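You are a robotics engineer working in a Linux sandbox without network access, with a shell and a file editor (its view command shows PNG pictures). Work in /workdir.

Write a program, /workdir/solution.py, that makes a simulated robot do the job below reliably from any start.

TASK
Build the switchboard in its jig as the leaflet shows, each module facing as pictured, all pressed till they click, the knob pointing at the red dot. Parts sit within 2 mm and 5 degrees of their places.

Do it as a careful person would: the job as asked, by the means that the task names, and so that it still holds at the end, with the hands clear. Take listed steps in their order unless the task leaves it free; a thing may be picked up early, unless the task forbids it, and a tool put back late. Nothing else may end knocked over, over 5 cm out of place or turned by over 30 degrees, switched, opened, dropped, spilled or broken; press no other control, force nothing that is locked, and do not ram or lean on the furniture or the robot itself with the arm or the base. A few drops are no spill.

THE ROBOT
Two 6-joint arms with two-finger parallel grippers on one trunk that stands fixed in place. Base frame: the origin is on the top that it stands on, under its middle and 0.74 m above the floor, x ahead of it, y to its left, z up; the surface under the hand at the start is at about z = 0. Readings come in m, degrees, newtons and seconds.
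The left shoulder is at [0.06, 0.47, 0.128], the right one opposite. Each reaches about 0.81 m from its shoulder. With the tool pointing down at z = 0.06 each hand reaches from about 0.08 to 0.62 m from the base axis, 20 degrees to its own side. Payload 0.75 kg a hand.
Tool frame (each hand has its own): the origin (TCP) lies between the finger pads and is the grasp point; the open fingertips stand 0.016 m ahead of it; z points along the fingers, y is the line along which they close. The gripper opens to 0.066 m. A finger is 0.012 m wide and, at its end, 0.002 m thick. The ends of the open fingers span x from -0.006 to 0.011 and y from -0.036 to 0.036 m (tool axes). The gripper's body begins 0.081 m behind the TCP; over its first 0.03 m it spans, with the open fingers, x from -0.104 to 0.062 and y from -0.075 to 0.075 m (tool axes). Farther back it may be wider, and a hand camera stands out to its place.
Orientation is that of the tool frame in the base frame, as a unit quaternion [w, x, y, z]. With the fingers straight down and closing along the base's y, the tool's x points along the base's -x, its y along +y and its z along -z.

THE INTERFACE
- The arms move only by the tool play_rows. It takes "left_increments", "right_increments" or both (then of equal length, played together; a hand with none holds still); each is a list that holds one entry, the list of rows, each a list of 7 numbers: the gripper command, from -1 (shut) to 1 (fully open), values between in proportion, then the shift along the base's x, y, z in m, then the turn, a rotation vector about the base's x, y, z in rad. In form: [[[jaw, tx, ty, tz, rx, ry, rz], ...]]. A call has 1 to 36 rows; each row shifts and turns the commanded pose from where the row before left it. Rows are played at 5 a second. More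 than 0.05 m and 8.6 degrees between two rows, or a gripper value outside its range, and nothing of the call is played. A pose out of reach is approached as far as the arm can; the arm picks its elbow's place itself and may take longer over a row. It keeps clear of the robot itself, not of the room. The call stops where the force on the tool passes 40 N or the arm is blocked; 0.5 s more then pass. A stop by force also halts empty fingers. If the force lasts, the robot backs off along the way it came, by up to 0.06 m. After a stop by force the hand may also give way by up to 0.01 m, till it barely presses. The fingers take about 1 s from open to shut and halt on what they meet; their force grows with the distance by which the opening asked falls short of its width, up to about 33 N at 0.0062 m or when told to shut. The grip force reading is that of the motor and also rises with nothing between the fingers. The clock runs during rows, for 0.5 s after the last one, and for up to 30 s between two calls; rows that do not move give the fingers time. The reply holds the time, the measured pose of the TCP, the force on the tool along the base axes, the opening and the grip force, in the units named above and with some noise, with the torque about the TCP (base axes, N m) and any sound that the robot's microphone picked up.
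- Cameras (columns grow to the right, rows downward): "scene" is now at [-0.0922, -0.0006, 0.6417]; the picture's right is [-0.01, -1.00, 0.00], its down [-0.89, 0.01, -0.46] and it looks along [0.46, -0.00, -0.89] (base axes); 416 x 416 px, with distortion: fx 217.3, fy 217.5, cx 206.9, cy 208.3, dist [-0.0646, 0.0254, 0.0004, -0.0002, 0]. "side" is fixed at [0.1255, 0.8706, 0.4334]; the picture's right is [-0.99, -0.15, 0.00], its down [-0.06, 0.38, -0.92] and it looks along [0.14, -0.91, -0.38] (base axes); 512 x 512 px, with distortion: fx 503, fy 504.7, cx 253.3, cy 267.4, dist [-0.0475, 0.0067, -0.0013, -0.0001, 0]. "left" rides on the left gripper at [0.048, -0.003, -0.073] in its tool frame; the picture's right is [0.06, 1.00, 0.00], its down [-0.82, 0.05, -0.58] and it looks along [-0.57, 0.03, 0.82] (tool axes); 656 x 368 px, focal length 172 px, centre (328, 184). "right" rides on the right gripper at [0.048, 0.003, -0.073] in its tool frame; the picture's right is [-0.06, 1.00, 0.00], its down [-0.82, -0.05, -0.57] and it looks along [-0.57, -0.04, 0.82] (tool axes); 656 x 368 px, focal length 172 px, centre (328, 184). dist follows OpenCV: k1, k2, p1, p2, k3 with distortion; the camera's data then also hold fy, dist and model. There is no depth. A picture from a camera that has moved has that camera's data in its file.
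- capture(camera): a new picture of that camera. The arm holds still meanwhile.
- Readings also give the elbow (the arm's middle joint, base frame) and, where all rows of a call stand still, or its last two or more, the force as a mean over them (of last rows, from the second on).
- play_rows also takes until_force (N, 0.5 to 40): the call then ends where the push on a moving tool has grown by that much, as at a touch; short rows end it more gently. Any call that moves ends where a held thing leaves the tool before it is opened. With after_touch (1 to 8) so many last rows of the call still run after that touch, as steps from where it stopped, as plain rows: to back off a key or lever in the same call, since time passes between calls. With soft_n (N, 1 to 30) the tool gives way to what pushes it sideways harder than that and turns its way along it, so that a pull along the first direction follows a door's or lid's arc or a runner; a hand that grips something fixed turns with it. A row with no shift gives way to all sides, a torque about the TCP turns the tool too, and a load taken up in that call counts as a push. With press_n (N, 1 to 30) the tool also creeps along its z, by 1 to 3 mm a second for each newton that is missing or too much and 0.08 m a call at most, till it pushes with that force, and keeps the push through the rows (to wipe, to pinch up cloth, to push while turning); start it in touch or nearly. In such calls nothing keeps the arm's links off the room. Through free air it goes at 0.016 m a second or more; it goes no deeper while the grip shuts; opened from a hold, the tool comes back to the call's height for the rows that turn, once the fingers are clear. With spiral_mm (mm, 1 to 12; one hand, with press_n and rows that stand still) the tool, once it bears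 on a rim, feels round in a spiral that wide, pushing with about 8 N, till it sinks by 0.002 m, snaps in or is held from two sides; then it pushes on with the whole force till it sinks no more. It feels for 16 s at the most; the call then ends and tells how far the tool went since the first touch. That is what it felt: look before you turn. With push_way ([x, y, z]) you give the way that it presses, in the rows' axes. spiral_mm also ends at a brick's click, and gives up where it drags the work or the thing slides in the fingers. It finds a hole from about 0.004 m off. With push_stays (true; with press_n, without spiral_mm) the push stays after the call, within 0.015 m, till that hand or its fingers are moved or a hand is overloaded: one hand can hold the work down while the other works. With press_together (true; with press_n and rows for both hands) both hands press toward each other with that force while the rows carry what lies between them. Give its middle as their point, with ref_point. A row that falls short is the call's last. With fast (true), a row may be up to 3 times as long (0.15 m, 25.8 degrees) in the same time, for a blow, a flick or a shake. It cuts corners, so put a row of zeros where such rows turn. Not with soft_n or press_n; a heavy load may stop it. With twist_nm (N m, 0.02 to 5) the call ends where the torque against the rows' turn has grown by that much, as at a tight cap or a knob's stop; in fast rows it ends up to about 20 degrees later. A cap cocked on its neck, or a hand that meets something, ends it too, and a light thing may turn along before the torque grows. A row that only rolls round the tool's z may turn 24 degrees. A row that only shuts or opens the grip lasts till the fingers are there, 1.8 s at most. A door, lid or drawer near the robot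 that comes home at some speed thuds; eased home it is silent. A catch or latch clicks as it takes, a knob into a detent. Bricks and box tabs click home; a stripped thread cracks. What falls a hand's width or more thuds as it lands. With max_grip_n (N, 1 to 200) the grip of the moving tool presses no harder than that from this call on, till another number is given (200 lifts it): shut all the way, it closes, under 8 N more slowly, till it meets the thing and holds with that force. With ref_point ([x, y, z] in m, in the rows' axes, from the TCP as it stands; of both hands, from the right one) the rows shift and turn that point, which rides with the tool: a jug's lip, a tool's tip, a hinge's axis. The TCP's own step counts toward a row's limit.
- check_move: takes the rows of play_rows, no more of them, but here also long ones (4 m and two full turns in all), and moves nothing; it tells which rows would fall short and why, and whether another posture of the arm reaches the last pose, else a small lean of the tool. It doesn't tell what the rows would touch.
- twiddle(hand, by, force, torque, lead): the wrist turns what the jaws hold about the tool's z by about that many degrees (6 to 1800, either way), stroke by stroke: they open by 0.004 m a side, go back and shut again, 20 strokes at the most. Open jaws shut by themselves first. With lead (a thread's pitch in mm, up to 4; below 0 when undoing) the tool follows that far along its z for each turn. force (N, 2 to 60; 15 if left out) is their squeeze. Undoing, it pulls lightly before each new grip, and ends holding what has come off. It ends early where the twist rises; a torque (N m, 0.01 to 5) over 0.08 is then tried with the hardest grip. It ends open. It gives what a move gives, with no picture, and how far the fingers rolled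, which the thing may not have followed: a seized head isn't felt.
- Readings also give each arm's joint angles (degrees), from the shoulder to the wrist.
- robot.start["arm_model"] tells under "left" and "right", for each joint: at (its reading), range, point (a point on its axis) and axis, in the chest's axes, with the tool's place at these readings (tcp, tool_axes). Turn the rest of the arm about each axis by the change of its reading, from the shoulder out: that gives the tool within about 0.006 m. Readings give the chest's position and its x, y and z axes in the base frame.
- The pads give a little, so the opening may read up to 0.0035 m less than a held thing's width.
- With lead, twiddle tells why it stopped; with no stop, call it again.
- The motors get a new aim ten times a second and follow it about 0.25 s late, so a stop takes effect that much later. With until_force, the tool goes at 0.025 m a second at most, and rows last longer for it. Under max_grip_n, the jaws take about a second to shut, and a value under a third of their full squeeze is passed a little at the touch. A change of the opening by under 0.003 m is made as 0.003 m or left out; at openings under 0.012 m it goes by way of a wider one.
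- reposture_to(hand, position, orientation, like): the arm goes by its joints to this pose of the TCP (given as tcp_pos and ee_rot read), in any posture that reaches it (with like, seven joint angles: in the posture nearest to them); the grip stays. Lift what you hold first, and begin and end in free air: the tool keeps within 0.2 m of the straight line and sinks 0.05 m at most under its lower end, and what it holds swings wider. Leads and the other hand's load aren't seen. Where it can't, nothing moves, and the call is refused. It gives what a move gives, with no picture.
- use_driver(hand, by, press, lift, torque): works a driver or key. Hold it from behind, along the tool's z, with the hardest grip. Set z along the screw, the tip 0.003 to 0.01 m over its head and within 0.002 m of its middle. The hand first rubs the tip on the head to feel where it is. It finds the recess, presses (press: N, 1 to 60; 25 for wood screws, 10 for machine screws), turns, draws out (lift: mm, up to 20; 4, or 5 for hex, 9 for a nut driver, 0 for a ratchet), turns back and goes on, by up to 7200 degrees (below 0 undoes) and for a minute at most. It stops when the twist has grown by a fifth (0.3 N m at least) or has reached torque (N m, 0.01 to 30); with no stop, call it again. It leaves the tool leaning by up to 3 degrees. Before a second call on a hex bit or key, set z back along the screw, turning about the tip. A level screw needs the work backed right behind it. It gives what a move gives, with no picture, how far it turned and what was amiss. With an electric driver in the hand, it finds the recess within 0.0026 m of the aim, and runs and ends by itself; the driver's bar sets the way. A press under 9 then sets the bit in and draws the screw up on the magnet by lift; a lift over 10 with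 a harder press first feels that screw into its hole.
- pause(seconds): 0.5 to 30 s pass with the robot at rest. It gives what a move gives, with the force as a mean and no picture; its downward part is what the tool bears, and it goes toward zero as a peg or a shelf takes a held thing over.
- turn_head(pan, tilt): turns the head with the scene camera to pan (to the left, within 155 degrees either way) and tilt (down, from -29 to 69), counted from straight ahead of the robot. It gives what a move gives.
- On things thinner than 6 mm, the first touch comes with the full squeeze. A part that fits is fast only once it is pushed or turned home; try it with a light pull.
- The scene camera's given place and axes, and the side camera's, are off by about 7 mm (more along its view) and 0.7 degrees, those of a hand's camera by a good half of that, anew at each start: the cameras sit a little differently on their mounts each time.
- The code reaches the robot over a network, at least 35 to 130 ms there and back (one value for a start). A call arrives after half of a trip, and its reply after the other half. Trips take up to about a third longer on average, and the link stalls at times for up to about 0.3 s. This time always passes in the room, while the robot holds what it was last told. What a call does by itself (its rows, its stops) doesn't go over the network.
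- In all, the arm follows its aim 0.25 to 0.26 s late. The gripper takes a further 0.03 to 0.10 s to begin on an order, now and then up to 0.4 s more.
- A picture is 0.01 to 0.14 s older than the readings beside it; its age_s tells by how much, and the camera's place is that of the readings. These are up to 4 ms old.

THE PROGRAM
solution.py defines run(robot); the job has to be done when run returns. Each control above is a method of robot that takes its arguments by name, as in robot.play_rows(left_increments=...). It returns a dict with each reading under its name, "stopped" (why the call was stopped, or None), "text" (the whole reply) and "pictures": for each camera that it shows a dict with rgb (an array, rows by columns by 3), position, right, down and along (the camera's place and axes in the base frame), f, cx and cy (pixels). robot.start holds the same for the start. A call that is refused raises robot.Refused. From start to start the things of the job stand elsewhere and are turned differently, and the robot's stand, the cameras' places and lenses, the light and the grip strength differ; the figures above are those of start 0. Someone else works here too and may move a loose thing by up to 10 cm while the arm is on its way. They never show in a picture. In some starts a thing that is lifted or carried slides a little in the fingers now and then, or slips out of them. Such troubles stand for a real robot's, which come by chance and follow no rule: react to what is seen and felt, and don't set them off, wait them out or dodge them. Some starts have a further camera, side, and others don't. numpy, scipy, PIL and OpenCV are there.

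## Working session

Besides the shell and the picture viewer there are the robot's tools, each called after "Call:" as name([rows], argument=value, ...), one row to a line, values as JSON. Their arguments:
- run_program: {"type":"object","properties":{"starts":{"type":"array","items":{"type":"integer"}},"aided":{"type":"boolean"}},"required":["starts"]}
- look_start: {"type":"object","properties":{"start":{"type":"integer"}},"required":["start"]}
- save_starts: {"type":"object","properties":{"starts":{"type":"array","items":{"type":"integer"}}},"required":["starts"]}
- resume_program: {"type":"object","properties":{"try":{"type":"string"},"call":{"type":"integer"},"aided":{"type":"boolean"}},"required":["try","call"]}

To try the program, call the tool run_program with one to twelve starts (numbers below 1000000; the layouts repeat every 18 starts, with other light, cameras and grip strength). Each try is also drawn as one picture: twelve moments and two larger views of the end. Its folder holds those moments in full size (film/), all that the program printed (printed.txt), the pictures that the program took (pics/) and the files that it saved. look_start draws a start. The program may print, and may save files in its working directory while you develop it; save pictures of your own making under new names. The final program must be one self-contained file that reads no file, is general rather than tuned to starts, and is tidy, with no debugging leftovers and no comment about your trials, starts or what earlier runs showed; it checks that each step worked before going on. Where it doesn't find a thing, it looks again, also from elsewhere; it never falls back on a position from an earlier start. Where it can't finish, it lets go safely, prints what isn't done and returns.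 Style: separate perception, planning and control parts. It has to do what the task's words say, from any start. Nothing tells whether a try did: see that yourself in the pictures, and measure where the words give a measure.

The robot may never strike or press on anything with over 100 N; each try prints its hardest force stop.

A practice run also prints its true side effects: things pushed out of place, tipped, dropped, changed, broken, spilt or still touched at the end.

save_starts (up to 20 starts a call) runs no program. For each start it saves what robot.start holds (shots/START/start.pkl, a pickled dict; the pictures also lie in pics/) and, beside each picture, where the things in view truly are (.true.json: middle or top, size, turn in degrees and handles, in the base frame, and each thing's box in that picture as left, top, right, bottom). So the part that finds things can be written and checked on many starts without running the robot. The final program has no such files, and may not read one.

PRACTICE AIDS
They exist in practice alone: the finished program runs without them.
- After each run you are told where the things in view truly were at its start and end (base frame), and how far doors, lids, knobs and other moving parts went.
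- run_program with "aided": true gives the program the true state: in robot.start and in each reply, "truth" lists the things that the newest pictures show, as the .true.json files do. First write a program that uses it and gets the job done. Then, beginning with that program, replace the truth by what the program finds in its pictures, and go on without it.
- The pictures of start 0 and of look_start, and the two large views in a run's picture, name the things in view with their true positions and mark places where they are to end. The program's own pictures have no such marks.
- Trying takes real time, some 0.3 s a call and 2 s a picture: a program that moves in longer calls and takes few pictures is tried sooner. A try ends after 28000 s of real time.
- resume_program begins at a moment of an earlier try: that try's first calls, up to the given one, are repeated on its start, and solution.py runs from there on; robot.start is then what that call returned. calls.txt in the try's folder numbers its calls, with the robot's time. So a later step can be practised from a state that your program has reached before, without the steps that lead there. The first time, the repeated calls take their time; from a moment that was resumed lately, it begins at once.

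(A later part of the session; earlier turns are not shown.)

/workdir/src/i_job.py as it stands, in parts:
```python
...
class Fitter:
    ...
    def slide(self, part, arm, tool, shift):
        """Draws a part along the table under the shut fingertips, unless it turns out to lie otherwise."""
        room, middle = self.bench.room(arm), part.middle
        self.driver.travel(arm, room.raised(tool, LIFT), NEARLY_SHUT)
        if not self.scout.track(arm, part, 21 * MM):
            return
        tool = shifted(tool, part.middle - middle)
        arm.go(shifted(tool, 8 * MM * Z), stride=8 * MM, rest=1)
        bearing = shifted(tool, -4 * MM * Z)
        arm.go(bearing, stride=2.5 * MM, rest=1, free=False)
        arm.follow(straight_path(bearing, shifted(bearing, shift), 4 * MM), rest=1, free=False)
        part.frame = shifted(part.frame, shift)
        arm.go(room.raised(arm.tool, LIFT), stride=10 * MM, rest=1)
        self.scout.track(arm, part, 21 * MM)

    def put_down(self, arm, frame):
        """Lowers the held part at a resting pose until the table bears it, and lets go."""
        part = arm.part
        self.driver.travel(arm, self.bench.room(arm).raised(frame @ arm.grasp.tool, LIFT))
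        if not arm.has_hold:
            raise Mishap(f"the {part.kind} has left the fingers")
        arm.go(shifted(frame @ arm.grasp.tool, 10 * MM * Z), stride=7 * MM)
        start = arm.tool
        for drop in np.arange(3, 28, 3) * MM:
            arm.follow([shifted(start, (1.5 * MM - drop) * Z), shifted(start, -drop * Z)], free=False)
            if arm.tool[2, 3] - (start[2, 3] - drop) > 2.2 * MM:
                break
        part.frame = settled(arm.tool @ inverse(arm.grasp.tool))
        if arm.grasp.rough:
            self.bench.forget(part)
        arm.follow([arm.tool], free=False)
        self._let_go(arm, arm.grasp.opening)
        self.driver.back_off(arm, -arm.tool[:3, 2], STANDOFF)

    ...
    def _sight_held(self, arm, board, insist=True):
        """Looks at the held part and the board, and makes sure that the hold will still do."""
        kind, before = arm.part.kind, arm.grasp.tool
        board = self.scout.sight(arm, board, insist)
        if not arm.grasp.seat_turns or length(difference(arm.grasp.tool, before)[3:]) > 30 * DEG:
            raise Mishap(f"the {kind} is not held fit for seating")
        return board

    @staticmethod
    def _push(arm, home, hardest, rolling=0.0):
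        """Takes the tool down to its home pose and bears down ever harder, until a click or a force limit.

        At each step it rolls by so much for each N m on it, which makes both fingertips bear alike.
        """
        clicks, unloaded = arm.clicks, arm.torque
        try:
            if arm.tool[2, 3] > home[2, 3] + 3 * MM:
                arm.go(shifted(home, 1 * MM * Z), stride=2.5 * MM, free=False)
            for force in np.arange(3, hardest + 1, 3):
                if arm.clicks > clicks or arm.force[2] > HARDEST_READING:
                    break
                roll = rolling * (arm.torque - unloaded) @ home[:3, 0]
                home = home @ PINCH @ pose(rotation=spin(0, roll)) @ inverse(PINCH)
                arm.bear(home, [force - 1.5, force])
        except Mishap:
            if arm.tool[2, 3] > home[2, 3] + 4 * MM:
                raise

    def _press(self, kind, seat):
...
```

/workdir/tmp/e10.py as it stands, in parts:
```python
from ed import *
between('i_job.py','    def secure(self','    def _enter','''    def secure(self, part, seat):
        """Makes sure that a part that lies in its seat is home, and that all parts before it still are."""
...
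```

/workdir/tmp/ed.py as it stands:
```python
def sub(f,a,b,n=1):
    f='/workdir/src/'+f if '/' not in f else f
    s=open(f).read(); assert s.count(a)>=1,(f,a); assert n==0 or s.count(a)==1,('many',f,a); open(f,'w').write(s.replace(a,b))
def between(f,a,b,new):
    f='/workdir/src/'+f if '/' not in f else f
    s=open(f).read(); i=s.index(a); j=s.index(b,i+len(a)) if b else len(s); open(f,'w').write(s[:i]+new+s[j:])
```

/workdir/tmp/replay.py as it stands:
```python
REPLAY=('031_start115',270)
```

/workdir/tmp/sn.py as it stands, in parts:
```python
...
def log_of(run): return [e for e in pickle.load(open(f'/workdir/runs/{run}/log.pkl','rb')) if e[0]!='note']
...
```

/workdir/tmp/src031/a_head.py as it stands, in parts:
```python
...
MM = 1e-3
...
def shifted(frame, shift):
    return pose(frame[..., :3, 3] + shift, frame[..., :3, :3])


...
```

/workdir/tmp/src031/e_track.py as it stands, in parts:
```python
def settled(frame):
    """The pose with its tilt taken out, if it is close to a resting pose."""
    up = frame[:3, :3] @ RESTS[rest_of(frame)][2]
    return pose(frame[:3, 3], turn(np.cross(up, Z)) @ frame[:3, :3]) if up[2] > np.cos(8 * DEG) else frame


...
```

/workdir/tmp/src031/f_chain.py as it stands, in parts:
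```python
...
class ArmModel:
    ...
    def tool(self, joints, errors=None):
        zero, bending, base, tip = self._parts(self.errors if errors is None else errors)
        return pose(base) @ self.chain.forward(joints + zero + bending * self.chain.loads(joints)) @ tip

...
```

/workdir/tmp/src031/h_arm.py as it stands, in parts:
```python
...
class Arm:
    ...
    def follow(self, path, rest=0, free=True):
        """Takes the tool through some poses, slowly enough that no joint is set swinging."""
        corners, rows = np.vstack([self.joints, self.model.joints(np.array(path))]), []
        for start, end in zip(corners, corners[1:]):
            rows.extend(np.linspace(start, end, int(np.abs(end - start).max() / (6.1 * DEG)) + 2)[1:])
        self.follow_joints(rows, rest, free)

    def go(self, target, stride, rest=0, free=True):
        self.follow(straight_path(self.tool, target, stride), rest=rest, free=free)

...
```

```bash
cd /workdir/tmp && python3 - <<'E'
from ed import *
sub('i_job.py','''        arm.go(shifted(tool, 8 * MM * Z), stride=8 * MM, rest=1)
        bearing = shifted(tool, -4 * MM * Z)
        arm.go(bearing, stride=2.5 * MM, rest=1, free=False)
''','''        arm.go(shifted(tool, 6 * MM * Z), stride=7 * MM, rest=1)
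        bearing = self._lower(arm, 1.5 * MM)
''')
between('i_job.py','''        start = arm.tool
        for drop in np.arange(3, 28, 3)''','''        part.frame = settled(arm.tool''','''        self._lower(arm, 3 * MM)
''')
sub('i_job.py','''    @staticmethod
    def _push(''','''    @staticmethod
    def _lower(arm, step):
        """Lowers the tool in up to nine steps, until something holds it back. Gives the pose that it was sent to."""
        sent = arm.tool
        for _ in range(9):
            sent = shifted(sent, -step * Z)
            arm.follow([shifted(sent, step / 2 * Z), sent], free=False)
            if arm.tool[2, 3] > sent[2, 3] + 2.2 * MM:
                break
        return sent

    @staticmethod
    def _push(''')
E
cat > r10.py <<'E'
from sn import *
for run in sorted(glob.glob('runs/0[123]*/log.pkl')):
    run=run.split('/')[1]
    if run<'020' or run[:3] in('028','029','032','033','034','035'): continue
    L=log_of(run); grip={}
    for n,e in enumerate(L):
        r=e[2]
        if e[0]=='play_rows' and isinstance(r,dict):
            side=[k for k in e[1] if 'increments' in k][0].split('_')[0]; rows=e[1][side+'_increments'][0]
            if rows[0][0]<-0.99 and side not in grip: grip[side]=(n,r['clock'],np.array(r[side+'_tcp_pos']),r[side+'_grip_width'])
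            if rows[0][0]>-0.99: grip.pop(side,None)
            if r['stopped'] and 'left the tool' in r['stopped'] and side in grip:
                g=grip[side]; print(run,n,n-g[0],f"w{g[3]*1000:.0f} dt {r['clock']-g[1]:.1f}",((r[side+'_tcp_pos']-g[2])*1000).round(),r['stopped'][:18],len(rows))
E
timeout 500 python3 r10.py; timeout 70 python3 p1.py 0 7 16
```

```text
022_start1 53 3 w25 dt 3.0 [-0.  0. 42.] stopped in row 1 ( 36
025_start23 53 3 w25 dt 4.3 [ 64. -19.  67.] stopped in row 7 ( 14
025_start23 150 3 w44 dt 6.9 [ 48. 251. 102.] stopped in row 22  31
025_start31 418 6 w19 dt 7.6 [ 135. -111.   81.] stopped in row 4 ( 4
025_start35 57 3 w25 dt 4.0 [ 64. -88. 103.] stopped in row 6 ( 15
027_start21 59 3 w13 dt 10.0 [ -26. -153.   39.] stopped in row 36  36
027_start36 457 3 w19 dt 5.6 [-93. -49. 105.] stopped in row 9 ( 27
030_start106 138 1 w47 dt 2.1 [-1.  1. 40.] stopped in row 6 ( 6
031_start116 53 1 w12 dt 2.0 [-0.  1. 37.] stopped in row 5 ( 6
031_start116 81 1 w25 dt 1.9 [-1. -3. 38.] stopped in row 5 ( 5
031_start122 56 3 w25 dt 5.2 [-8. 81. 68.] stopped in row 10  36
7 jig [ 0.3  -0.08] cal [7, 7] looks 9: | gri l0(10,6) r15(19,11) S15 | pil r3(23,18) r32(8,28) r0(11,26) S0 | roc r3(16,15) r5(17,18) r39(27,32) r0(9,8) S0 | roc r39(15,25) r0(28,19) S0 | roc NOGRASP[ 0.01 -0.33] | reg r0(11,10) S0 | out r0(13,16) S0 | pla l20(22,16) r0(15,9) S0 | kno r0(15,29) S0 34s
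16 jig [ 0.26  0.02] cal [7, 7] looks 9: | gri l15(25,9) S15 | pil r21(14,17) r47(19,33) l0(15,8) S0 | roc r25(15,21) l0(15,26) S0 | roc r3(12,16) r47(10,36) l0(15,30) S0 | roc r38(11,8) r15(15,24) S15 | reg r0(11,27) S0 | out r0(8,8) S0 | pla l0(14,28) S0 | kno r0(21,14) S0 22s
```

```bash
cd /workdir && ls && wc -l src/* && cat b.sh && cat build.py && cat tmp/dev.py
```

```text
b.sh
build.py
d3
d5
d5_0
d5_4
d5_9
pics
runs
shots
solution.py
src
start0
tmp
x.sh
    87 src/a_head.py
   145 src/b_shape.py
   112 src/c_parts.py
   216 src/d_vision.py
   237 src/e_search.py
    77 src/e_track.py
   113 src/f_chain.py
   511 src/g1_planning.py
   100 src/g2_bench.py
   165 src/h_arm.py
   512 src/i_job.py
  2275 total
#!/bin/bash
# b.sh [run call [experiment.py]] : development build; with arguments, for resume_program from a snapshot
cd /workdir
if [ -n "$1" ]; then echo "REPLAY=('$1',$2)" > tmp/replay.py; else echo "REPLAY=None" > tmp/replay.py; fi
python3 build.py tmp/rec.py tmp/replay.py tmp/dev.py $3 && python3 -c "import ast;ast.parse(open('solution.py').read())"
import sys,glob
# build.py [extra files...]  -> solution.py
names=sorted(glob.glob('/workdir/src/*.py'))+sys.argv[1:]
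open('/workdir/solution.py','w').write('\n\n'.join(open(n).read() for n in names))
import traceback, os
REPLAY = globals().get('REPLAY')
_dbg = {'R': None, 'f': None, 'clock': 0}
def mmdeg(d): return np.r_[d[:3]*1000, np.degrees(d[3:])].round(1)
def dbg(*a):
    R = _dbg['R']; n = sum(e[0] != 'note' for e in R.log) - 1
    c = [e[2]["clock"] for e in R.log[-12:] if isinstance(e[2], dict) and "clock" in e[2]]
    print(f'#{n} {c[-1] if c else 0:.0f}s', *a, file=_dbg['f'], flush=True)
def _wrap(owner, name, before=None, after=None):
    old = owner[name] if isinstance(owner, dict) else getattr(owner, name)
    static = not isinstance(owner, dict) and isinstance(owner.__dict__[name], staticmethod)
    def new(*a, **k):
        if before: before(*a, **k)
        r = old(*a, **k)
        if after: after(r, *a, **k)
        return r
    if isinstance(owner, dict): owner[name] = new
    else: setattr(owner, name, staticmethod(new) if static else new)
def _fr(f): return f'({f[0,3]:.3f},{f[1,3]:.3f},{f[2,3]:.3f}) {rest_of(f)} y{np.degrees(yaw_of(f)):.0f}'
def _shot(view, tag, things): _dbg['R'].note('fit', view.frame, tag, things)
def _after_refit(r, view, part, *a, **k):
    dbg('   refit', part.kind, '->', None if r is None else f'{r.kind} {r.score:.2f} {mmdeg(difference(r.frame, part.frame))}')
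    _shot(view, 'refit' if r else 'FAIL', [((r or part).kind, (r or part).frame)])
def _after_rec(r, view, kinds, place, *a, **k):
    dbg('   recognise', place[:2].round(3), '->', None if r is None else f'{r.kind} {r.score:.2f} {_fr(r.frame)}')
    _shot(view, 'rec', [(r.kind, r.frame)] if r else [])
_wrap(globals(), 'refit', after=_after_refit)
def _after_held(r, view, part, tool, *a, **k):
    pinch = tool @ PINCH
    dbg('   held', part.kind, '->', None if r is None else f'{r.score:.2f} slip {mmdeg(difference(inverse(pinch) @ r.frame @ inverse(part.frame) @ pinch, np.eye(4)))}')
    _shot(view, 'refit' if r else 'FAIL', [((r or part).kind, (r or part).frame)])
_wrap(globals(), 'refit_held', after=_after_held)
_wrap(globals(), 'recognise', after=_after_rec)
_wrap(globals(), 'find_mount', after=lambda r, *a: dbg('mount', round(r[1], 2), mmdeg(difference(r[0], a[1]))))
_wrap(globals(), 'find_jig_closely', after=lambda r, v, g, **k: (dbg('  jig', round(r.agreement, 2), mmdeg(difference(r.frame, g))), _shot(v, 'jig', [('jig', r.frame)])))
_wrap(Scout, 'find_jig', after=lambda r, s: dbg('jig', _fr(s.bench.jig.frame), [(p.kind, _fr(p.frame)) for p in s.bench.loose]))
_wrap(Scout, '_take_in', after=lambda r, s, v: dbg('specks', [(k.kinds[0][:2], *k.middle[:2].round(2).tolist(), round(k.score, 2)) for k in s.bench.specks if k.score > .1]))
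_wrap(Scout, '_examine', before=lambda s, v, k: dbg('examine', k.kinds[0], k.middle[:2].round(3), round(k.score, 2)))
_wrap(Scout, 'sight', after=lambda r, s, arm, board, *a: dbg('   sight board', mmdeg(difference(r, board)), *(('part in board', mmdeg(difference(inverse(r) @ arm.part.frame, np.eye(4)))) if arm.part else ())))
_wrap(Scout, 'sight_laid', after=lambda r, s, arm, part, board: dbg('   laid in board', mmdeg(difference(inverse(s.bench.jig.frame) @ part.frame, np.eye(4)))))
_wrap(Fitter, 'secure', after=lambda r, s, part, seat: dbg('SECURED', part.kind))
def _after_nudge(r, arm, target): dbg('      step nudge err', mmdeg(difference(inverse(_dbg['board']) @ arm.tool @ PINCH, inverse(_dbg['board']) @ target @ PINCH)), arm.force)
_wrap(Arm, 'nudge', after=_after_nudge)
_wrap(Fitter, 'pick', before=lambda s, part, arm, g: dbg('PICK', arm.side, part.kind, _fr(part.frame), f'lean {np.degrees(np.arccos(min(1, -(part.frame @ g.tool)[2, 2]))):.0f} w{g.width * 1000:.0f}', 'ROUGH' * g.rough))
_wrap(Fitter, 'slide', before=lambda s, part, arm, t, sh: dbg('SLIDE', arm.side, part.kind, _fr(part.frame), sh, t[:3, 2]))
_wrap(Fitter, 'put_down', before=lambda s, arm, f: dbg('PUT', arm.side, arm.part.kind, _fr(f)))
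_wrap(Fitter, 'seat', before=lambda s, arm, f: dbg('SEAT', arm.side, arm.part.kind))
_wrap(Fitter, '_press', before=lambda s, kind, seat: dbg(' PRESS', kind, 'owed', s.bench.clicks_owed()))
_wrap(Fitter, '_push', after=lambda r, arm, home, *a: dbg('  pushed', mmdeg(difference(arm.tool, home)), arm.force, 'clicks', arm.clicks, 'pops', arm.pops))
_wrap(Fitter, '_let_go', before=lambda arm, o: arm.grasp and dbg('  let go', _fr(arm.tool @ inverse(arm.grasp.tool)), arm.force))
_wrap(Arm, 'set_jaw', after=lambda r, arm, o, **k: dbg(f'  jaw {o * 1000:.0f} -> {arm.opening * 1000:.1f}'))
_wrap(Job, '_recover', before=lambda s: dbg('!!! MISHAP', traceback.format_exc().strip().splitlines()[-1], [l.split()[-1] for l in traceback.format_exc().splitlines() if l.startswith('  File') and not l.endswith('new')]))
_plain_run = run
def run(robot):
    np.set_printoptions(suppress=True, linewidth=200, precision=3)
    R = _dbg['R'] = Recorder(robot, *(REPLAY or ())); _dbg['f'] = open(globals().get('DBG', 'dbg.txt'), 'w')
    try: _plain_run(R)
    except BaseException: dbg(traceback.format_exc()); raise
    finally:
        dbg('END', f'cpu {time.process_time():.0f}s')
        if 'DBG' not in globals(): R.save()
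def _after_follow(r, arm, path, **k):
    if _dbg.get('entering') and arm.part:
        b = _dbg['board']; p = inverse(b) @ arm.tool @ inverse(arm.grasp.tool); t = inverse(b) @ np.array(path)[-1] @ inverse(arm.grasp.tool)
        dbg('      step', len(path), 'to z', round(t[2, 3] * 1000, 1), 'err', mmdeg(difference(p, t))[:5], arm.force)
_wrap(Arm, 'follow', after=_after_follow)
_wrap(Fitter, '_enter', before=lambda s, arm, ib, b: _dbg.update(entering=True, board=b), after=lambda *a: _dbg.update(entering=False))
_wrap(Scout, 'sight', after=lambda r, *a: _dbg.update(board=r))
_wrap(Job, '_recover', before=lambda s: _dbg.update(entering=False))

# ---- snapshots of the job's state before each move
import io, sys, types
_mod = sys.modules['sol'] = types.ModuleType('sol')
for _n, _c in list(globals().items()):
    if isinstance(_c, type) and _n in 'Job Bench Arm Driver Scout Fitter Chain ArmModel Part Speck Prism Shape Grasp'.split():
        _c.__module__ = 'sol'; setattr(_mod, _n, _c)
class _P(pickle.Pickler):
    def persistent_id(s, o): return 'robot' if isinstance(o, Recorder) else None
class _U(pickle.Unpickler):
    def persistent_load(s, i): return _dbg['R']
_snaps = {}
def _snap(job, *a):
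    f = io.BytesIO(); _P(f).dump(job); _snaps[sum(e[0] != 'note' for e in _dbg['R'].log) - 1] = f.getvalue()
def load_snap(name, call): return _U(io.BytesIO(pickle.load(open(f'/workdir/runs/{name}/snap.pkl', 'rb'))[call])).load()
_wrap(Job, '_move', before=_snap)
_replay_run = run
def run(robot):
    global _plain_run, REPLAY
    if REPLAY and 'DBG' not in globals():
        name, call = REPLAY; REPLAY = None
        def _plain_run(R):
            R.log = [e for e in pickle.load(open(f'/workdir/runs/{name}/log.pkl', 'rb')) if e[0] != 'note'][:call + 1]
            job = load_snap(name, call)
            if 'experiment' in globals(): return experiment(job)
            try:
                for kind, x, z in STEPS[len(job.bench.fitted):]:
                    job._persist(job._fit, kind, job.bench.jig.frame @ pose((x * MM, 0, z * MM)))
            except Unfinished as reason: print('Not done', reason)
            job.stand_back()
    try: _replay_run(robot)
    finally: pickle.dump(_snaps, open(f'/workdir/runs/{REPLAY[0]}/snap.pkl' if REPLAY else 'snap.pkl', 'wb'))
_wrap(Arm, 'bear', after=lambda r, arm, home, f: arm.part is None and dbg('      bear', f[-1], mmdeg(difference(arm.tool, home)), 'tilt', np.degrees(arm.tool[2, :2]).round(1), arm.force, getattr(arm, "torque", 0), arm.clicks))
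```

```bash
cd /workdir && cat src/i_job*
```

```text
# ======================================================================================
# Control: taking the hands about the bench
# ======================================================================================

class Driver:
    """Moves one arm at a time along clear routes, the other one parked."""

    def __init__(self, bench):
        self.bench = bench

    def travel(self, arm, goal, opening=None):
        for other in self.bench.arms:
            if other is not arm:
                self.park(other)
        self._drive(arm, goal, arm.jaw if opening is None else opening)

    def park(self, arm):
        if not arm.parked:
            self._drive(arm, pose(arm.chain.shoulder * (1, 1, 0) + (0.25, 0, 0.26), DOWN), arm.jaw)
            arm.parked = True

    def back_off(self, arm, way, distance):
        arm.go(shifted(arm.tool, way * distance), stride=12 * MM)

    def _drive(self, arm, goal, opening):
        load = part_balls(arm.part.shape, inverse(arm.grasp.tool)) if arm.part else None
        path = self.bench.room(arm, arm.part).route(goal, max(opening, arm.opening), load)
        if path is None:
            raise Mishap("no clear way")
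        arm.jaw, arm.parked = opening, False
        arm.follow_joints(path, rest=1)


# ======================================================================================
# Control: looking for things
# ======================================================================================

HEAD_POSES = ((0, 62), (-25, 55), (25, 55), (0, 48), (0, 69))
TIME_ALLOWED = 3000.0


class Scout:
    """Takes pictures and keeps the bench's knowledge up to date with them."""

    def __init__(self, robot, bench, driver):
        self.robot, self.bench, self.driver = robot, bench, driver
        self.examined = []

    def check_time(self):
        if max(arm.clock for arm in self.bench.arms) > TIME_ALLOWED:
            raise Unfinished("the job has taken too long")

    def find_jig(self):
        for head in HEAD_POSES:
            view = self._scene(*head)
            jig = find_large(view, "jig", (0.28, 0, 0), 0.35)
            leaflet = find_leaflet(view, jig.frame) if jig else None
            if leaflet is not None:
                self.bench.set_jig(jig, leaflet)
                self.bench.places = self._take_in(view).table_places(0.03)
                return
        raise Unfinished("the jig and its leaflet were not found")

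    def calibrate(self, arm):
        """Learns how the arm and its camera differ from their readings, by views of the jig."""
        jig, best_mount = self.bench.jig, 0.0
        for tool in calibration_poses(self.bench.room(arm), jig.frame):
            self.driver.travel(arm, tool, FULL_OPENING)
            picture = arm.capture()
            if not arm.model.sightings and best_mount < 0.9:
                mount, agreement = find_mount(picture, arm.stated_mount, arm.opening)
                if agreement > best_mount:
                    arm.mount, best_mount = mount, agreement
                if best_mount < 0.7:
                    continue
            view = arm.view(picture)
            fit = find_jig_closely(view, jig.frame, rough=len(arm.model.sightings) < 2)
            if fit.agreement > 0.7:
                doubt = np.linalg.inv(fit.information + np.linalg.inv(spread(0.05, 20 * DEG))) + spread(0.6 * MM, 0.25 * DEG)
                arm.model.learn(arm.joints, inverse(arm.tool) @ fit.frame, jig.frame, doubt)

    def take_stock(self):
        """Looks closely at the specks, as long as they may be parts that are missing."""
        while self._inspect_next(self.bench.missing(), 0.2):
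            pass

    def find(self, kind):
        """The known loose parts of a kind, nearest first, or else one that further looks turn up."""
        searches, self.examined = self._searches(), []
        while not (parts := [part for part in self.bench.loose if part.kind == kind]):
            if not self._inspect_next({kind}, 0.1) and not next(searches, False):
                raise Unfinished(f"the {kind} was not found")
        return sorted(parts, key=lambda part: length(part.middle - self.bench.jig.middle))

    def track(self, arm, part, reach):
        """Looks at a part before the hand. Tells whether it is much as it was thought to be."""
        doubt = spread(4 * MM + reach / 2, 1.5 * DEG, 6 * DEG, 5 * MM)
        seen = refit(arm.look(), Part(part.kind, settled(part.frame)), doubt, reach, self.bench.solids(part))
        if seen is None:
            self.bench.forget(part)
            raise Mishap(f"the {part.kind} is not where it was")
        change = difference(seen.frame, part.frame)
        leeway = 0.35 if self.bench.on_board(part) else 1.0
        as_thought = seen.kind == part.kind and max(length(change[:3]) / (15 * MM), length(change[3:]) / (12 * DEG)) < leeway
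        part.kind, part.frame = seen.kind, seen.frame
        return as_thought

    def check_hold(self, arm, view, others):
        """Measures how the part sits in the fingers."""
        part = arm.part
        part.frame = arm.tool @ inverse(arm.grasp.tool)
        seen = refit_held(view, part, arm.tool, others) if arm.has_hold else None
        if seen is None:
            arm.grasp = Grasp(arm.grasp.tool, arm.grasp.width, arm.grasp.opening, rough=True)
            raise Mishap(f"the {part.kind} is not in the fingers as it should be")
        part.frame = seen.frame
        arm.grasp = grasp_as_held(part.kind, inverse(part.frame) @ arm.tool)

    def sight(self, arm, board, insist=True):
        """Looks at the board and at any held part. Gives the board's pose as this picture has it."""
        view = arm.look()
        if arm.part:
            self.check_hold(arm, view, [(self.bench.board_shape, board)])
        return self._fit_board(view, board, arm.part, insist)

    def sight_laid(self, arm, part, board):
        """Measures how a part lies on the board."""
        view = arm.look()
        board = self._fit_board(view, board, None)
        as_seen = board @ inverse(self.bench.jig.frame)
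        seen = refit(view, Part(part.kind, as_seen @ part.frame), spread(1 * MM, 1.5 * DEG, height=4 * MM), 7 * MM,
                     [(self.bench.board_shape, board)])
        if seen is None:
            self.bench.forget(part)
            raise Mishap(f"the {part.kind} is not seen on the board")
        part.kind, part.frame = seen.kind, inverse(as_seen) @ seen.frame

    def _fit_board(self, view, board, held, insist=True):
        """The board's pose in a view. If it is not seen clearly, that is a mishap or else the old pose stands."""
        as_seen = board @ inverse(self.bench.jig.frame)
        others = [part.solid if part is held else (part.shape, as_seen @ part.frame)
                  for part in self.bench.loose if part is held or self.bench.on_board(part)]
        shape, doubt = self.bench.board_shape, spread(4 * MM, 1 * DEG)
        fit = fit_edges(view, shape, board, doubt, others, (9, 6, 4, 2))
        if fit.agreement > 0.5 or fit_edges(view, shape, fit.frame, doubt, others, (2,), shadowed=True).agreement > 0.75:
            return fit.frame
        if insist:
            raise Mishap("the board is not seen clearly")
        return board

    def _scene(self, pan, tilt):
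        for arm in self.bench.arms:
            self.driver.park(arm)
        self.robot.turn_head(pan=pan, tilt=tilt)
        return View(self.robot.capture(camera="scene")["pictures"]["scene"])

    def _take_in(self, view):
        """Notes the large parts and the specks in a view of the whole table."""
        for kind in sorted(self.bench.missing() & {"grid", "plate"}):
            part = find_large(view, kind, (0.25, 0, 0), 0.55)
            self.bench.loose += [part] if part else []
        top = TopView(view, self.bench.cover())
        self.bench.specks, self.examined = [speck for speck in self.bench.specks if speck.score > 1], []
        self._note_specks(top)
        return top

    def _note_specks(self, top):
        """Adds the specks that are neither known parts, nor examined, nor noted more clearly already."""
        settled_places = self.examined + [part.middle for part in self.bench.loose if part.shape.radius < SMALL]
        for kinds, specks in ((MODULE_KINDS, top.light_specks()), (("knob",), top.dark_specks())):
            for score, place in specks:
                twins = [speck for speck in self.bench.specks if speck.kinds == kinds and length(speck.middle - place) < 0.035]
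                if all(length((other - place)[:2]) > 0.028 for other in settled_places) and all(
                        twin.score < score for twin in twins):
                    self.bench.specks = [speck for speck in self.bench.specks if speck not in twins]
                    self.bench.specks.append(Speck(place, kinds, min(score, 1.0)))

    def _searches(self):
        """Ever wider ways of turning up specks."""
        for head in HEAD_POSES[:3]:
            self._take_in(self._scene(*head))
            yield True
        for part in [part for part in self.bench.loose if part.kind in MODULE_KINDS]:
            self.bench.forget(part)
        yield True
        spots = []
        for place in sorted(self.bench.places, key=lambda place: length(place - self.bench.jig.middle)):
            spots += [place] if all(length(place - spot) > 0.14 for spot in spots) else []
        for spot in spots:
            self.bench.specks.append(Speck(spot, tuple(self.bench.missing()), 0.15))
            yield True

    def _inspect_next(self, kinds, least_score):
        """Looks at the likeliest speck that may be of these kinds. Tells whether there was one."""
        specks = [speck for speck in self.bench.specks if kinds & set(speck.kinds) and speck.score > least_score]
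        if not specks:
            return False
        self.check_time()
        active = [arm.tool[:3, 3] for arm in self.bench.arms if not arm.parked] or [self.bench.jig.middle]
        speck = max(specks, key=lambda speck: min(speck.score, 0.4) + (speck.score > 1) - 0.3 * length(speck.middle - active[0]))
        look = look_pose([self.bench.room(arm) for arm in self.bench.arms], speck.middle)
        try:
            if look is not None:
                with suppress(Shortfall):
                    self.driver.travel(*look, FULL_OPENING)
        finally:
            self.bench.specks.remove(speck)
            self.examined.append(speck.middle)
        if look is not None:
            self._examine(look[0].look(), speck)
        return True

    def _examine(self, view, speck):
        """Recognises what lies at and round a speck in a hand camera's view."""
        for kind in sorted(self.bench.missing() & set(speck.kinds) & {"grid", "plate"}):
            part = recognise(view, [kind], speck.middle, 0.13, self.bench.solids())
            self.bench.loose += [part] if part else []
        low, high = speck.middle[:2] - 0.2, speck.middle[:2] + 0.2
        top = TopView(view, self.bench.cover(), low, high)
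        for kinds, found in ((MODULE_KINDS, top.light_specks()), (("knob",), top.dark_specks())):
            for _, place in sorted(found, key=lambda each: -each[0]):
                taken = any(part.hull.distance(place + 0.01 * Z) < 5 * MM for part in self.bench.loose)
                if length(place - speck.middle) < 0.06 and not taken and self.bench.missing() & set(kinds):
                    part = recognise(view, kinds, place, 0.02, self.bench.solids())
                    if part and (shows_whole(view, part) or length((part.middle - speck.middle)[:2]) < 0.02):
                        self.bench.add_loose(part, shows_face(view, part))
                    elif part:
                        self.bench.specks.append(Speck(part.middle, kinds, 2.0))
        self._note_specks(TopView(view, self.bench.cover(), low, high))


# ======================================================================================
# Control: handling the parts
# ======================================================================================

HARDEST_PUSH, HARDEST_READING = 30.0, 29.0


class Fitter:
    """Picks parts up, puts them down, and seats them."""

    def __init__(self, bench, driver, scout):
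        self.bench, self.driver, self.scout = bench, driver, scout

    def pick(self, part, arm, grasp):
        """Takes the part, unless it turns out to lie otherwise than the grasp was planned for."""
        self.driver.travel(arm, part.frame @ grasp.tool @ pose(-STANDOFF * Z), grasp.opening)
        if not self.scout.track(arm, part, 21 * MM):
            return
        arm.go(part.frame @ grasp.tool @ pose(-22 * MM * Z), stride=12 * MM, rest=1)
        if not self.scout.track(arm, part, 7 * MM):
            self.driver.back_off(arm, -arm.tool[:3, 2], STANDOFF / 2)
            return
        arm.go(part.frame @ grasp.tool, stride=4 * MM, rest=1)
        arm.set_jaw(0)
        if abs(arm.opening - grasp.width) > 5 * MM and not (grasp.rough and arm.opening > grasp.width):
            arm.set_jaw(grasp.opening)
            raise Mishap(f"the fingers missed the {part.kind}")
        arm.part, arm.grasp = part, grasp.as_taken(inverse(part.frame) @ arm.tool)
        arm.go(self.bench.room(arm).raised(arm.tool, LIFT), stride=10 * MM, rest=1)
        if not grasp.rough:
            self.scout.check_hold(arm, arm.look(), self.bench.solids(part))

    def slide(self, part, arm, tool, shift):
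        """Draws a part along the table under the shut fingertips, unless it turns out to lie otherwise."""
        room, middle = self.bench.room(arm), part.middle
        self.driver.travel(arm, room.raised(tool, LIFT), NEARLY_SHUT)
        if not self.scout.track(arm, part, 21 * MM):
            return
        tool = shifted(tool, part.middle - middle)
        arm.go(shifted(tool, 6 * MM * Z), stride=7 * MM, rest=1)
        bearing = self._lower(arm, 1.5 * MM)
        arm.follow(straight_path(bearing, shifted(bearing, shift), 4 * MM), rest=1, free=False)
        part.frame = shifted(part.frame, shift)
        arm.go(room.raised(arm.tool, LIFT), stride=10 * MM, rest=1)
        self.scout.track(arm, part, 21 * MM)

    def put_down(self, arm, frame):
        """Lowers the held part at a resting pose until the table bears it, and lets go."""
        part = arm.part
        self.driver.travel(arm, self.bench.room(arm).raised(frame @ arm.grasp.tool, LIFT))
        if not arm.has_hold:
            raise Mishap(f"the {part.kind} has left the fingers")
        arm.go(shifted(frame @ arm.grasp.tool, 10 * MM * Z), stride=7 * MM)
        self._lower(arm, 3 * MM)
        part.frame = settled(arm.tool @ inverse(arm.grasp.tool))
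        if arm.grasp.rough:
            self.bench.forget(part)
        arm.follow([arm.tool], free=False)
        self._let_go(arm, arm.grasp.opening)
        self.driver.back_off(arm, -arm.tool[:3, 2], STANDOFF)

    def seat(self, arm, seat):
        """Leads the held part into its seat and pushes it home, as far as the fingers can go with it."""
        part, board = arm.part, self.bench.jig.frame
        in_board = inverse(board) @ seat
        self.driver.travel(arm, self.bench.room(arm).raised(seat @ arm.grasp.tool, CARRYING_HEIGHT - seat[2, 3]))
        board = self._enter(arm, in_board, board)
        if part.kind != "plate":
            self._push(arm, board @ in_board @ arm.grasp.tool, 3 if part.kind == "grid" else HARDEST_PUSH)
        part.frame = seat
        if part.kind == "plate":  # The inner finger has little room until it is clear above the modules.
            self._let_go(arm, arm.opening + 4 * MM)
            self.driver.back_off(arm, Z, 3 * MM)
        self._let_go(arm, arm.opening + 10 * MM)
        self.driver.back_off(arm, Z, LIFT)
        if part.kind == "grid" or self.bench.clicks_owed() > 0:
            self.scout.sight_laid(arm, part, board)

    def secure(self, part, seat):
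        """Makes sure that a part that lies in its seat is home, and that all parts before it still are."""
        earlier = self.bench.fitted[1:] if any(arm.pops for arm in self.bench.arms) else []
        earlier.sort(key=lambda other: length(other.middle - part.middle), reverse=part.kind == "plate")
        for others, owed in ((earlier, 1), ([part, part] + earlier, 0)):
            for other in others:
                if self.bench.clicks_owed() > owed:
                    arm = self._press(other.kind, seat if other is part else other.frame)
        if self.bench.clicks_owed() > 0:
            self.scout.sight_laid(arm, part, self.bench.jig.frame)
            raise Mishap(f"the {part.kind} does not click home")
        self.bench.add_fitted(part, seat)

    def _enter(self, arm, in_board, board):
        """Tries until the held part is well into its seat. Gives the board's pose as last seen."""
        part, entry = arm.part, ENTRIES[arm.part.kind]
        board = self._sight_held(arm, board)
        _, way = entry.best_way(self.bench.room(arm, part, at_board=True), board @ in_board, arm.grasp)
        for offset in entry.aim_offsets:
            aimed = in_board @ shifted(way, offset)
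            for _ in range(3):
                arm.go(board @ aimed[0] @ arm.grasp.tool, stride=8 * MM)
                arm.go(board @ aimed[1] @ arm.grasp.tool, stride=4 * MM, rest=1)
                board = self._sight_held(arm, board)
                if length(difference(board @ aimed[1], part.frame)[:3]) < 4 * MM:
                    break
            tools = board @ aimed @ arm.grasp.tool
            if part.kind == "knob":
                for tool in tools[2:]:
                    arm.nudge(tool)
            else:
                for tool in tools[2:Entry.FREE_KEYS]:
                    arm.go(tool, stride=2.5 * MM)
                arm.follow(tools[Entry.FREE_KEYS:], rest=1, free=False)
            board = self._sight_held(arm, board, insist=False)
            if entry.has_entered(inverse(board @ in_board) @ part.frame):
                return board
            arm.go(shifted(arm.tool, (way[1] - way[-1])[2, 3] * Z), stride=4 * MM)
        raise Mishap(f"the {part.kind} does not enter its seat")

    def _sight_held(self, arm, board, insist=True):
        """Looks at the held part and the board, and makes sure that the hold will still do."""
        kind, before = arm.part.kind, arm.grasp.tool
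        board = self.scout.sight(arm, board, insist)
        if not arm.grasp.seat_turns or length(difference(arm.grasp.tool, before)[3:]) > 30 * DEG:
            raise Mishap(f"the {kind} is not held fit for seating")
        return board

    @staticmethod
    def _lower(arm, step):
        """Lowers the tool in up to nine steps, until something holds it back. Gives the pose that it was sent to."""
        sent = arm.tool
        for _ in range(9):
            sent = shifted(sent, -step * Z)
            arm.follow([shifted(sent, step / 2 * Z), sent], free=False)
            if arm.tool[2, 3] > sent[2, 3] + 2.2 * MM:
                break
        return sent

    @staticmethod
    def _push(arm, home, hardest, rolling=0.0):
        """Takes the tool down to its home pose and bears down ever harder, until a click or a force limit.

        At each step it rolls by so much for each N m on it, which makes both fingertips bear alike.
        """
        clicks, unloaded = arm.clicks, arm.torque
        try:
            if arm.tool[2, 3] > home[2, 3] + 3 * MM:
                arm.go(shifted(home, 1 * MM * Z), stride=2.5 * MM, free=False)
            for force in np.arange(3, hardest + 1, 3):
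                if arm.clicks > clicks or arm.force[2] > HARDEST_READING:
                    break
                roll = rolling * (arm.torque - unloaded) @ home[:3, 0]
                home = home @ PINCH @ pose(rotation=spin(0, roll)) @ inverse(PINCH)
                arm.bear(home, [force - 1.5, force])
        except Mishap:
            if arm.tool[2, 3] > home[2, 3] + 4 * MM:
                raise

    def _press(self, kind, seat):
        """Presses the part in a seat with the fingertips. Gives the arm that did it."""
        press = press_pose([self.bench.room(arm, at_board=True) for arm in self.bench.arms], kind, seat)
        if press is None:
            raise Mishap(f"the {kind} cannot be reached")
        arm, home, opening = press
        self.driver.travel(arm, self.bench.room(arm).raised(home, LIFT), opening)
        arm.go(shifted(home, 24 * MM * Z), stride=8 * MM, rest=2)
        home = self.scout.sight(arm, self.bench.jig.frame) @ inverse(self.bench.jig.frame) @ home
        arm.go(shifted(home, 10 * MM * Z), stride=5 * MM)
        self._push(arm, home, HARDEST_PUSH, 1.5 * DEG * opening / FULL_OPENING)
        self.driver.back_off(arm, Z, LIFT)
        return arm

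    @staticmethod
    def _let_go(arm, opening):
        arm.part, arm.grasp = None, None
        arm.set_jaw(opening)


# ======================================================================================
# The job
# ======================================================================================

MOST_MOVES, MOST_MISHAPS = 12, 8


class Job:
    def __init__(self, robot):
        self.bench = Bench([Arm(robot, side) for side in ("left", "right")])
        self.driver = Driver(self.bench)
        self.scout = Scout(robot, self.bench, self.driver)
        self.fitter = Fitter(self.bench, self.driver, self.scout)

    def build(self):
        self._persist(self.scout.find_jig)
        for arm in self.bench.arms:
            self._persist(self.scout.calibrate, arm)
        self._persist(self.scout.take_stock)
        for kind, x, z in STEPS:
            self._persist(self._fit, kind, self.bench.jig.frame @ pose((x * MM, 0, z * MM)))

    def stand_back(self):
        """Puts down what is still held and takes both hands clear."""
        for arm in self.bench.arms:
            with suppress(Unfinished):
                self._persist(lambda: arm.part and self._set_aside(arm), tries=3)
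            with suppress(Unfinished):
                self._persist(self.driver.park, arm, tries=3)

    def _persist(self, action, *arguments, tries=MOST_MISHAPS):
        """Carries an action out, beginning it again after each mishap."""
        for _ in range(tries):
            try:
                return action(*arguments)
            except Mishap as mishap:
                print("Mishap:", mishap)
                with suppress(Mishap):
                    self._recover()
        raise Unfinished("too many mishaps")

    def _fit(self, kind, seat):
        """Makes moves until one more part is fitted."""
        count = len(self.bench.fitted)
        for _ in range(MOST_MOVES):
            self.scout.check_time()
            self._move(kind, seat)
            if len(self.bench.fitted) > count:
                return
        raise Mishap(f"the {kind} is not getting to its seat")

    def _move(self, kind, seat):
        """Takes a held part to its seat or to a place on the way, or secures one in its seat, or picks one up."""
        for arm in self.bench.arms:
            if arm.part:
                wanted = arm.part.kind == kind and not arm.grasp.rough
                target = MovePlanner(self.bench, arm.part, seat).destination(arm, arm.grasp) if wanted else None
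                if target is None:
                    return self._set_aside(arm)
                if np.allclose(target[:3, 3], seat[:3, 3]):
                    return self.fitter.seat(arm, target)
                return self.fitter.put_down(arm, target)
        for part, turn_angle in product(self.bench.loose, SEAT_TURNS.get(kind, (0,))):
            if part.kind == kind and lies_in(part, seat @ flat_pose(0, 0, 0, turn_angle)):
                return self.fitter.secure(part, seat @ flat_pose(0, 0, 0, turn_angle))
        return self._fetch(kind, seat)

    def _fetch(self, kind, seat):
        """Picks up a part of a kind, or else moves one to where it can be picked up."""
        planners = [MovePlanner(self.bench, part, seat) for part in self.scout.find(kind)]
        for plan, act in ((MovePlanner.first_grasp, self.fitter.pick), (MovePlanner.slide, self.fitter.slide),
                          (MovePlanner.rough_grasp, self.fitter.pick)):
            for planner in planners:
                if move := plan(planner):
                    return act(planner.part, *move)
        for planner in planners:
            self.bench.forget(planner.part)
        self.scout.take_stock()
        raise Mishap(f"the {kind} cannot be taken as it lies")

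    def _set_aside(self, arm):
        target = MovePlanner(self.bench, arm.part, self.bench.jig.frame).resting_pose(arm, arm.grasp)
        if target is None:
            raise Unfinished(f"there is no place for the {arm.part.kind}")
        self.fitter.put_down(arm, target)

    def _recover(self):
        """Notes a part that has left the fingers, and gets the working hand up and clear."""
        for arm in self.bench.arms:
            if arm.part and not arm.has_hold:
                arm.part.frame = arm.tool @ inverse(arm.grasp.tool)
                self.bench.forget(arm.part)
                arm.part, arm.grasp = None, None
            if not arm.parked and arm.tool[2, 3] < 0.11:
                arm.go(self.bench.room(arm).raised(arm.tool, min(0.12 - arm.tool[2, 3], 0.07)), stride=10 * MM)


def run(robot):
    job = Job(robot)
    try:
        job.build()
    except (Unfinished, robot.Refused) as reason:
        print("Not done:", ", ".join(step[0] for step in STEPS[len(job.bench.fitted):]), f"({reason})")
    job.stand_back()
```

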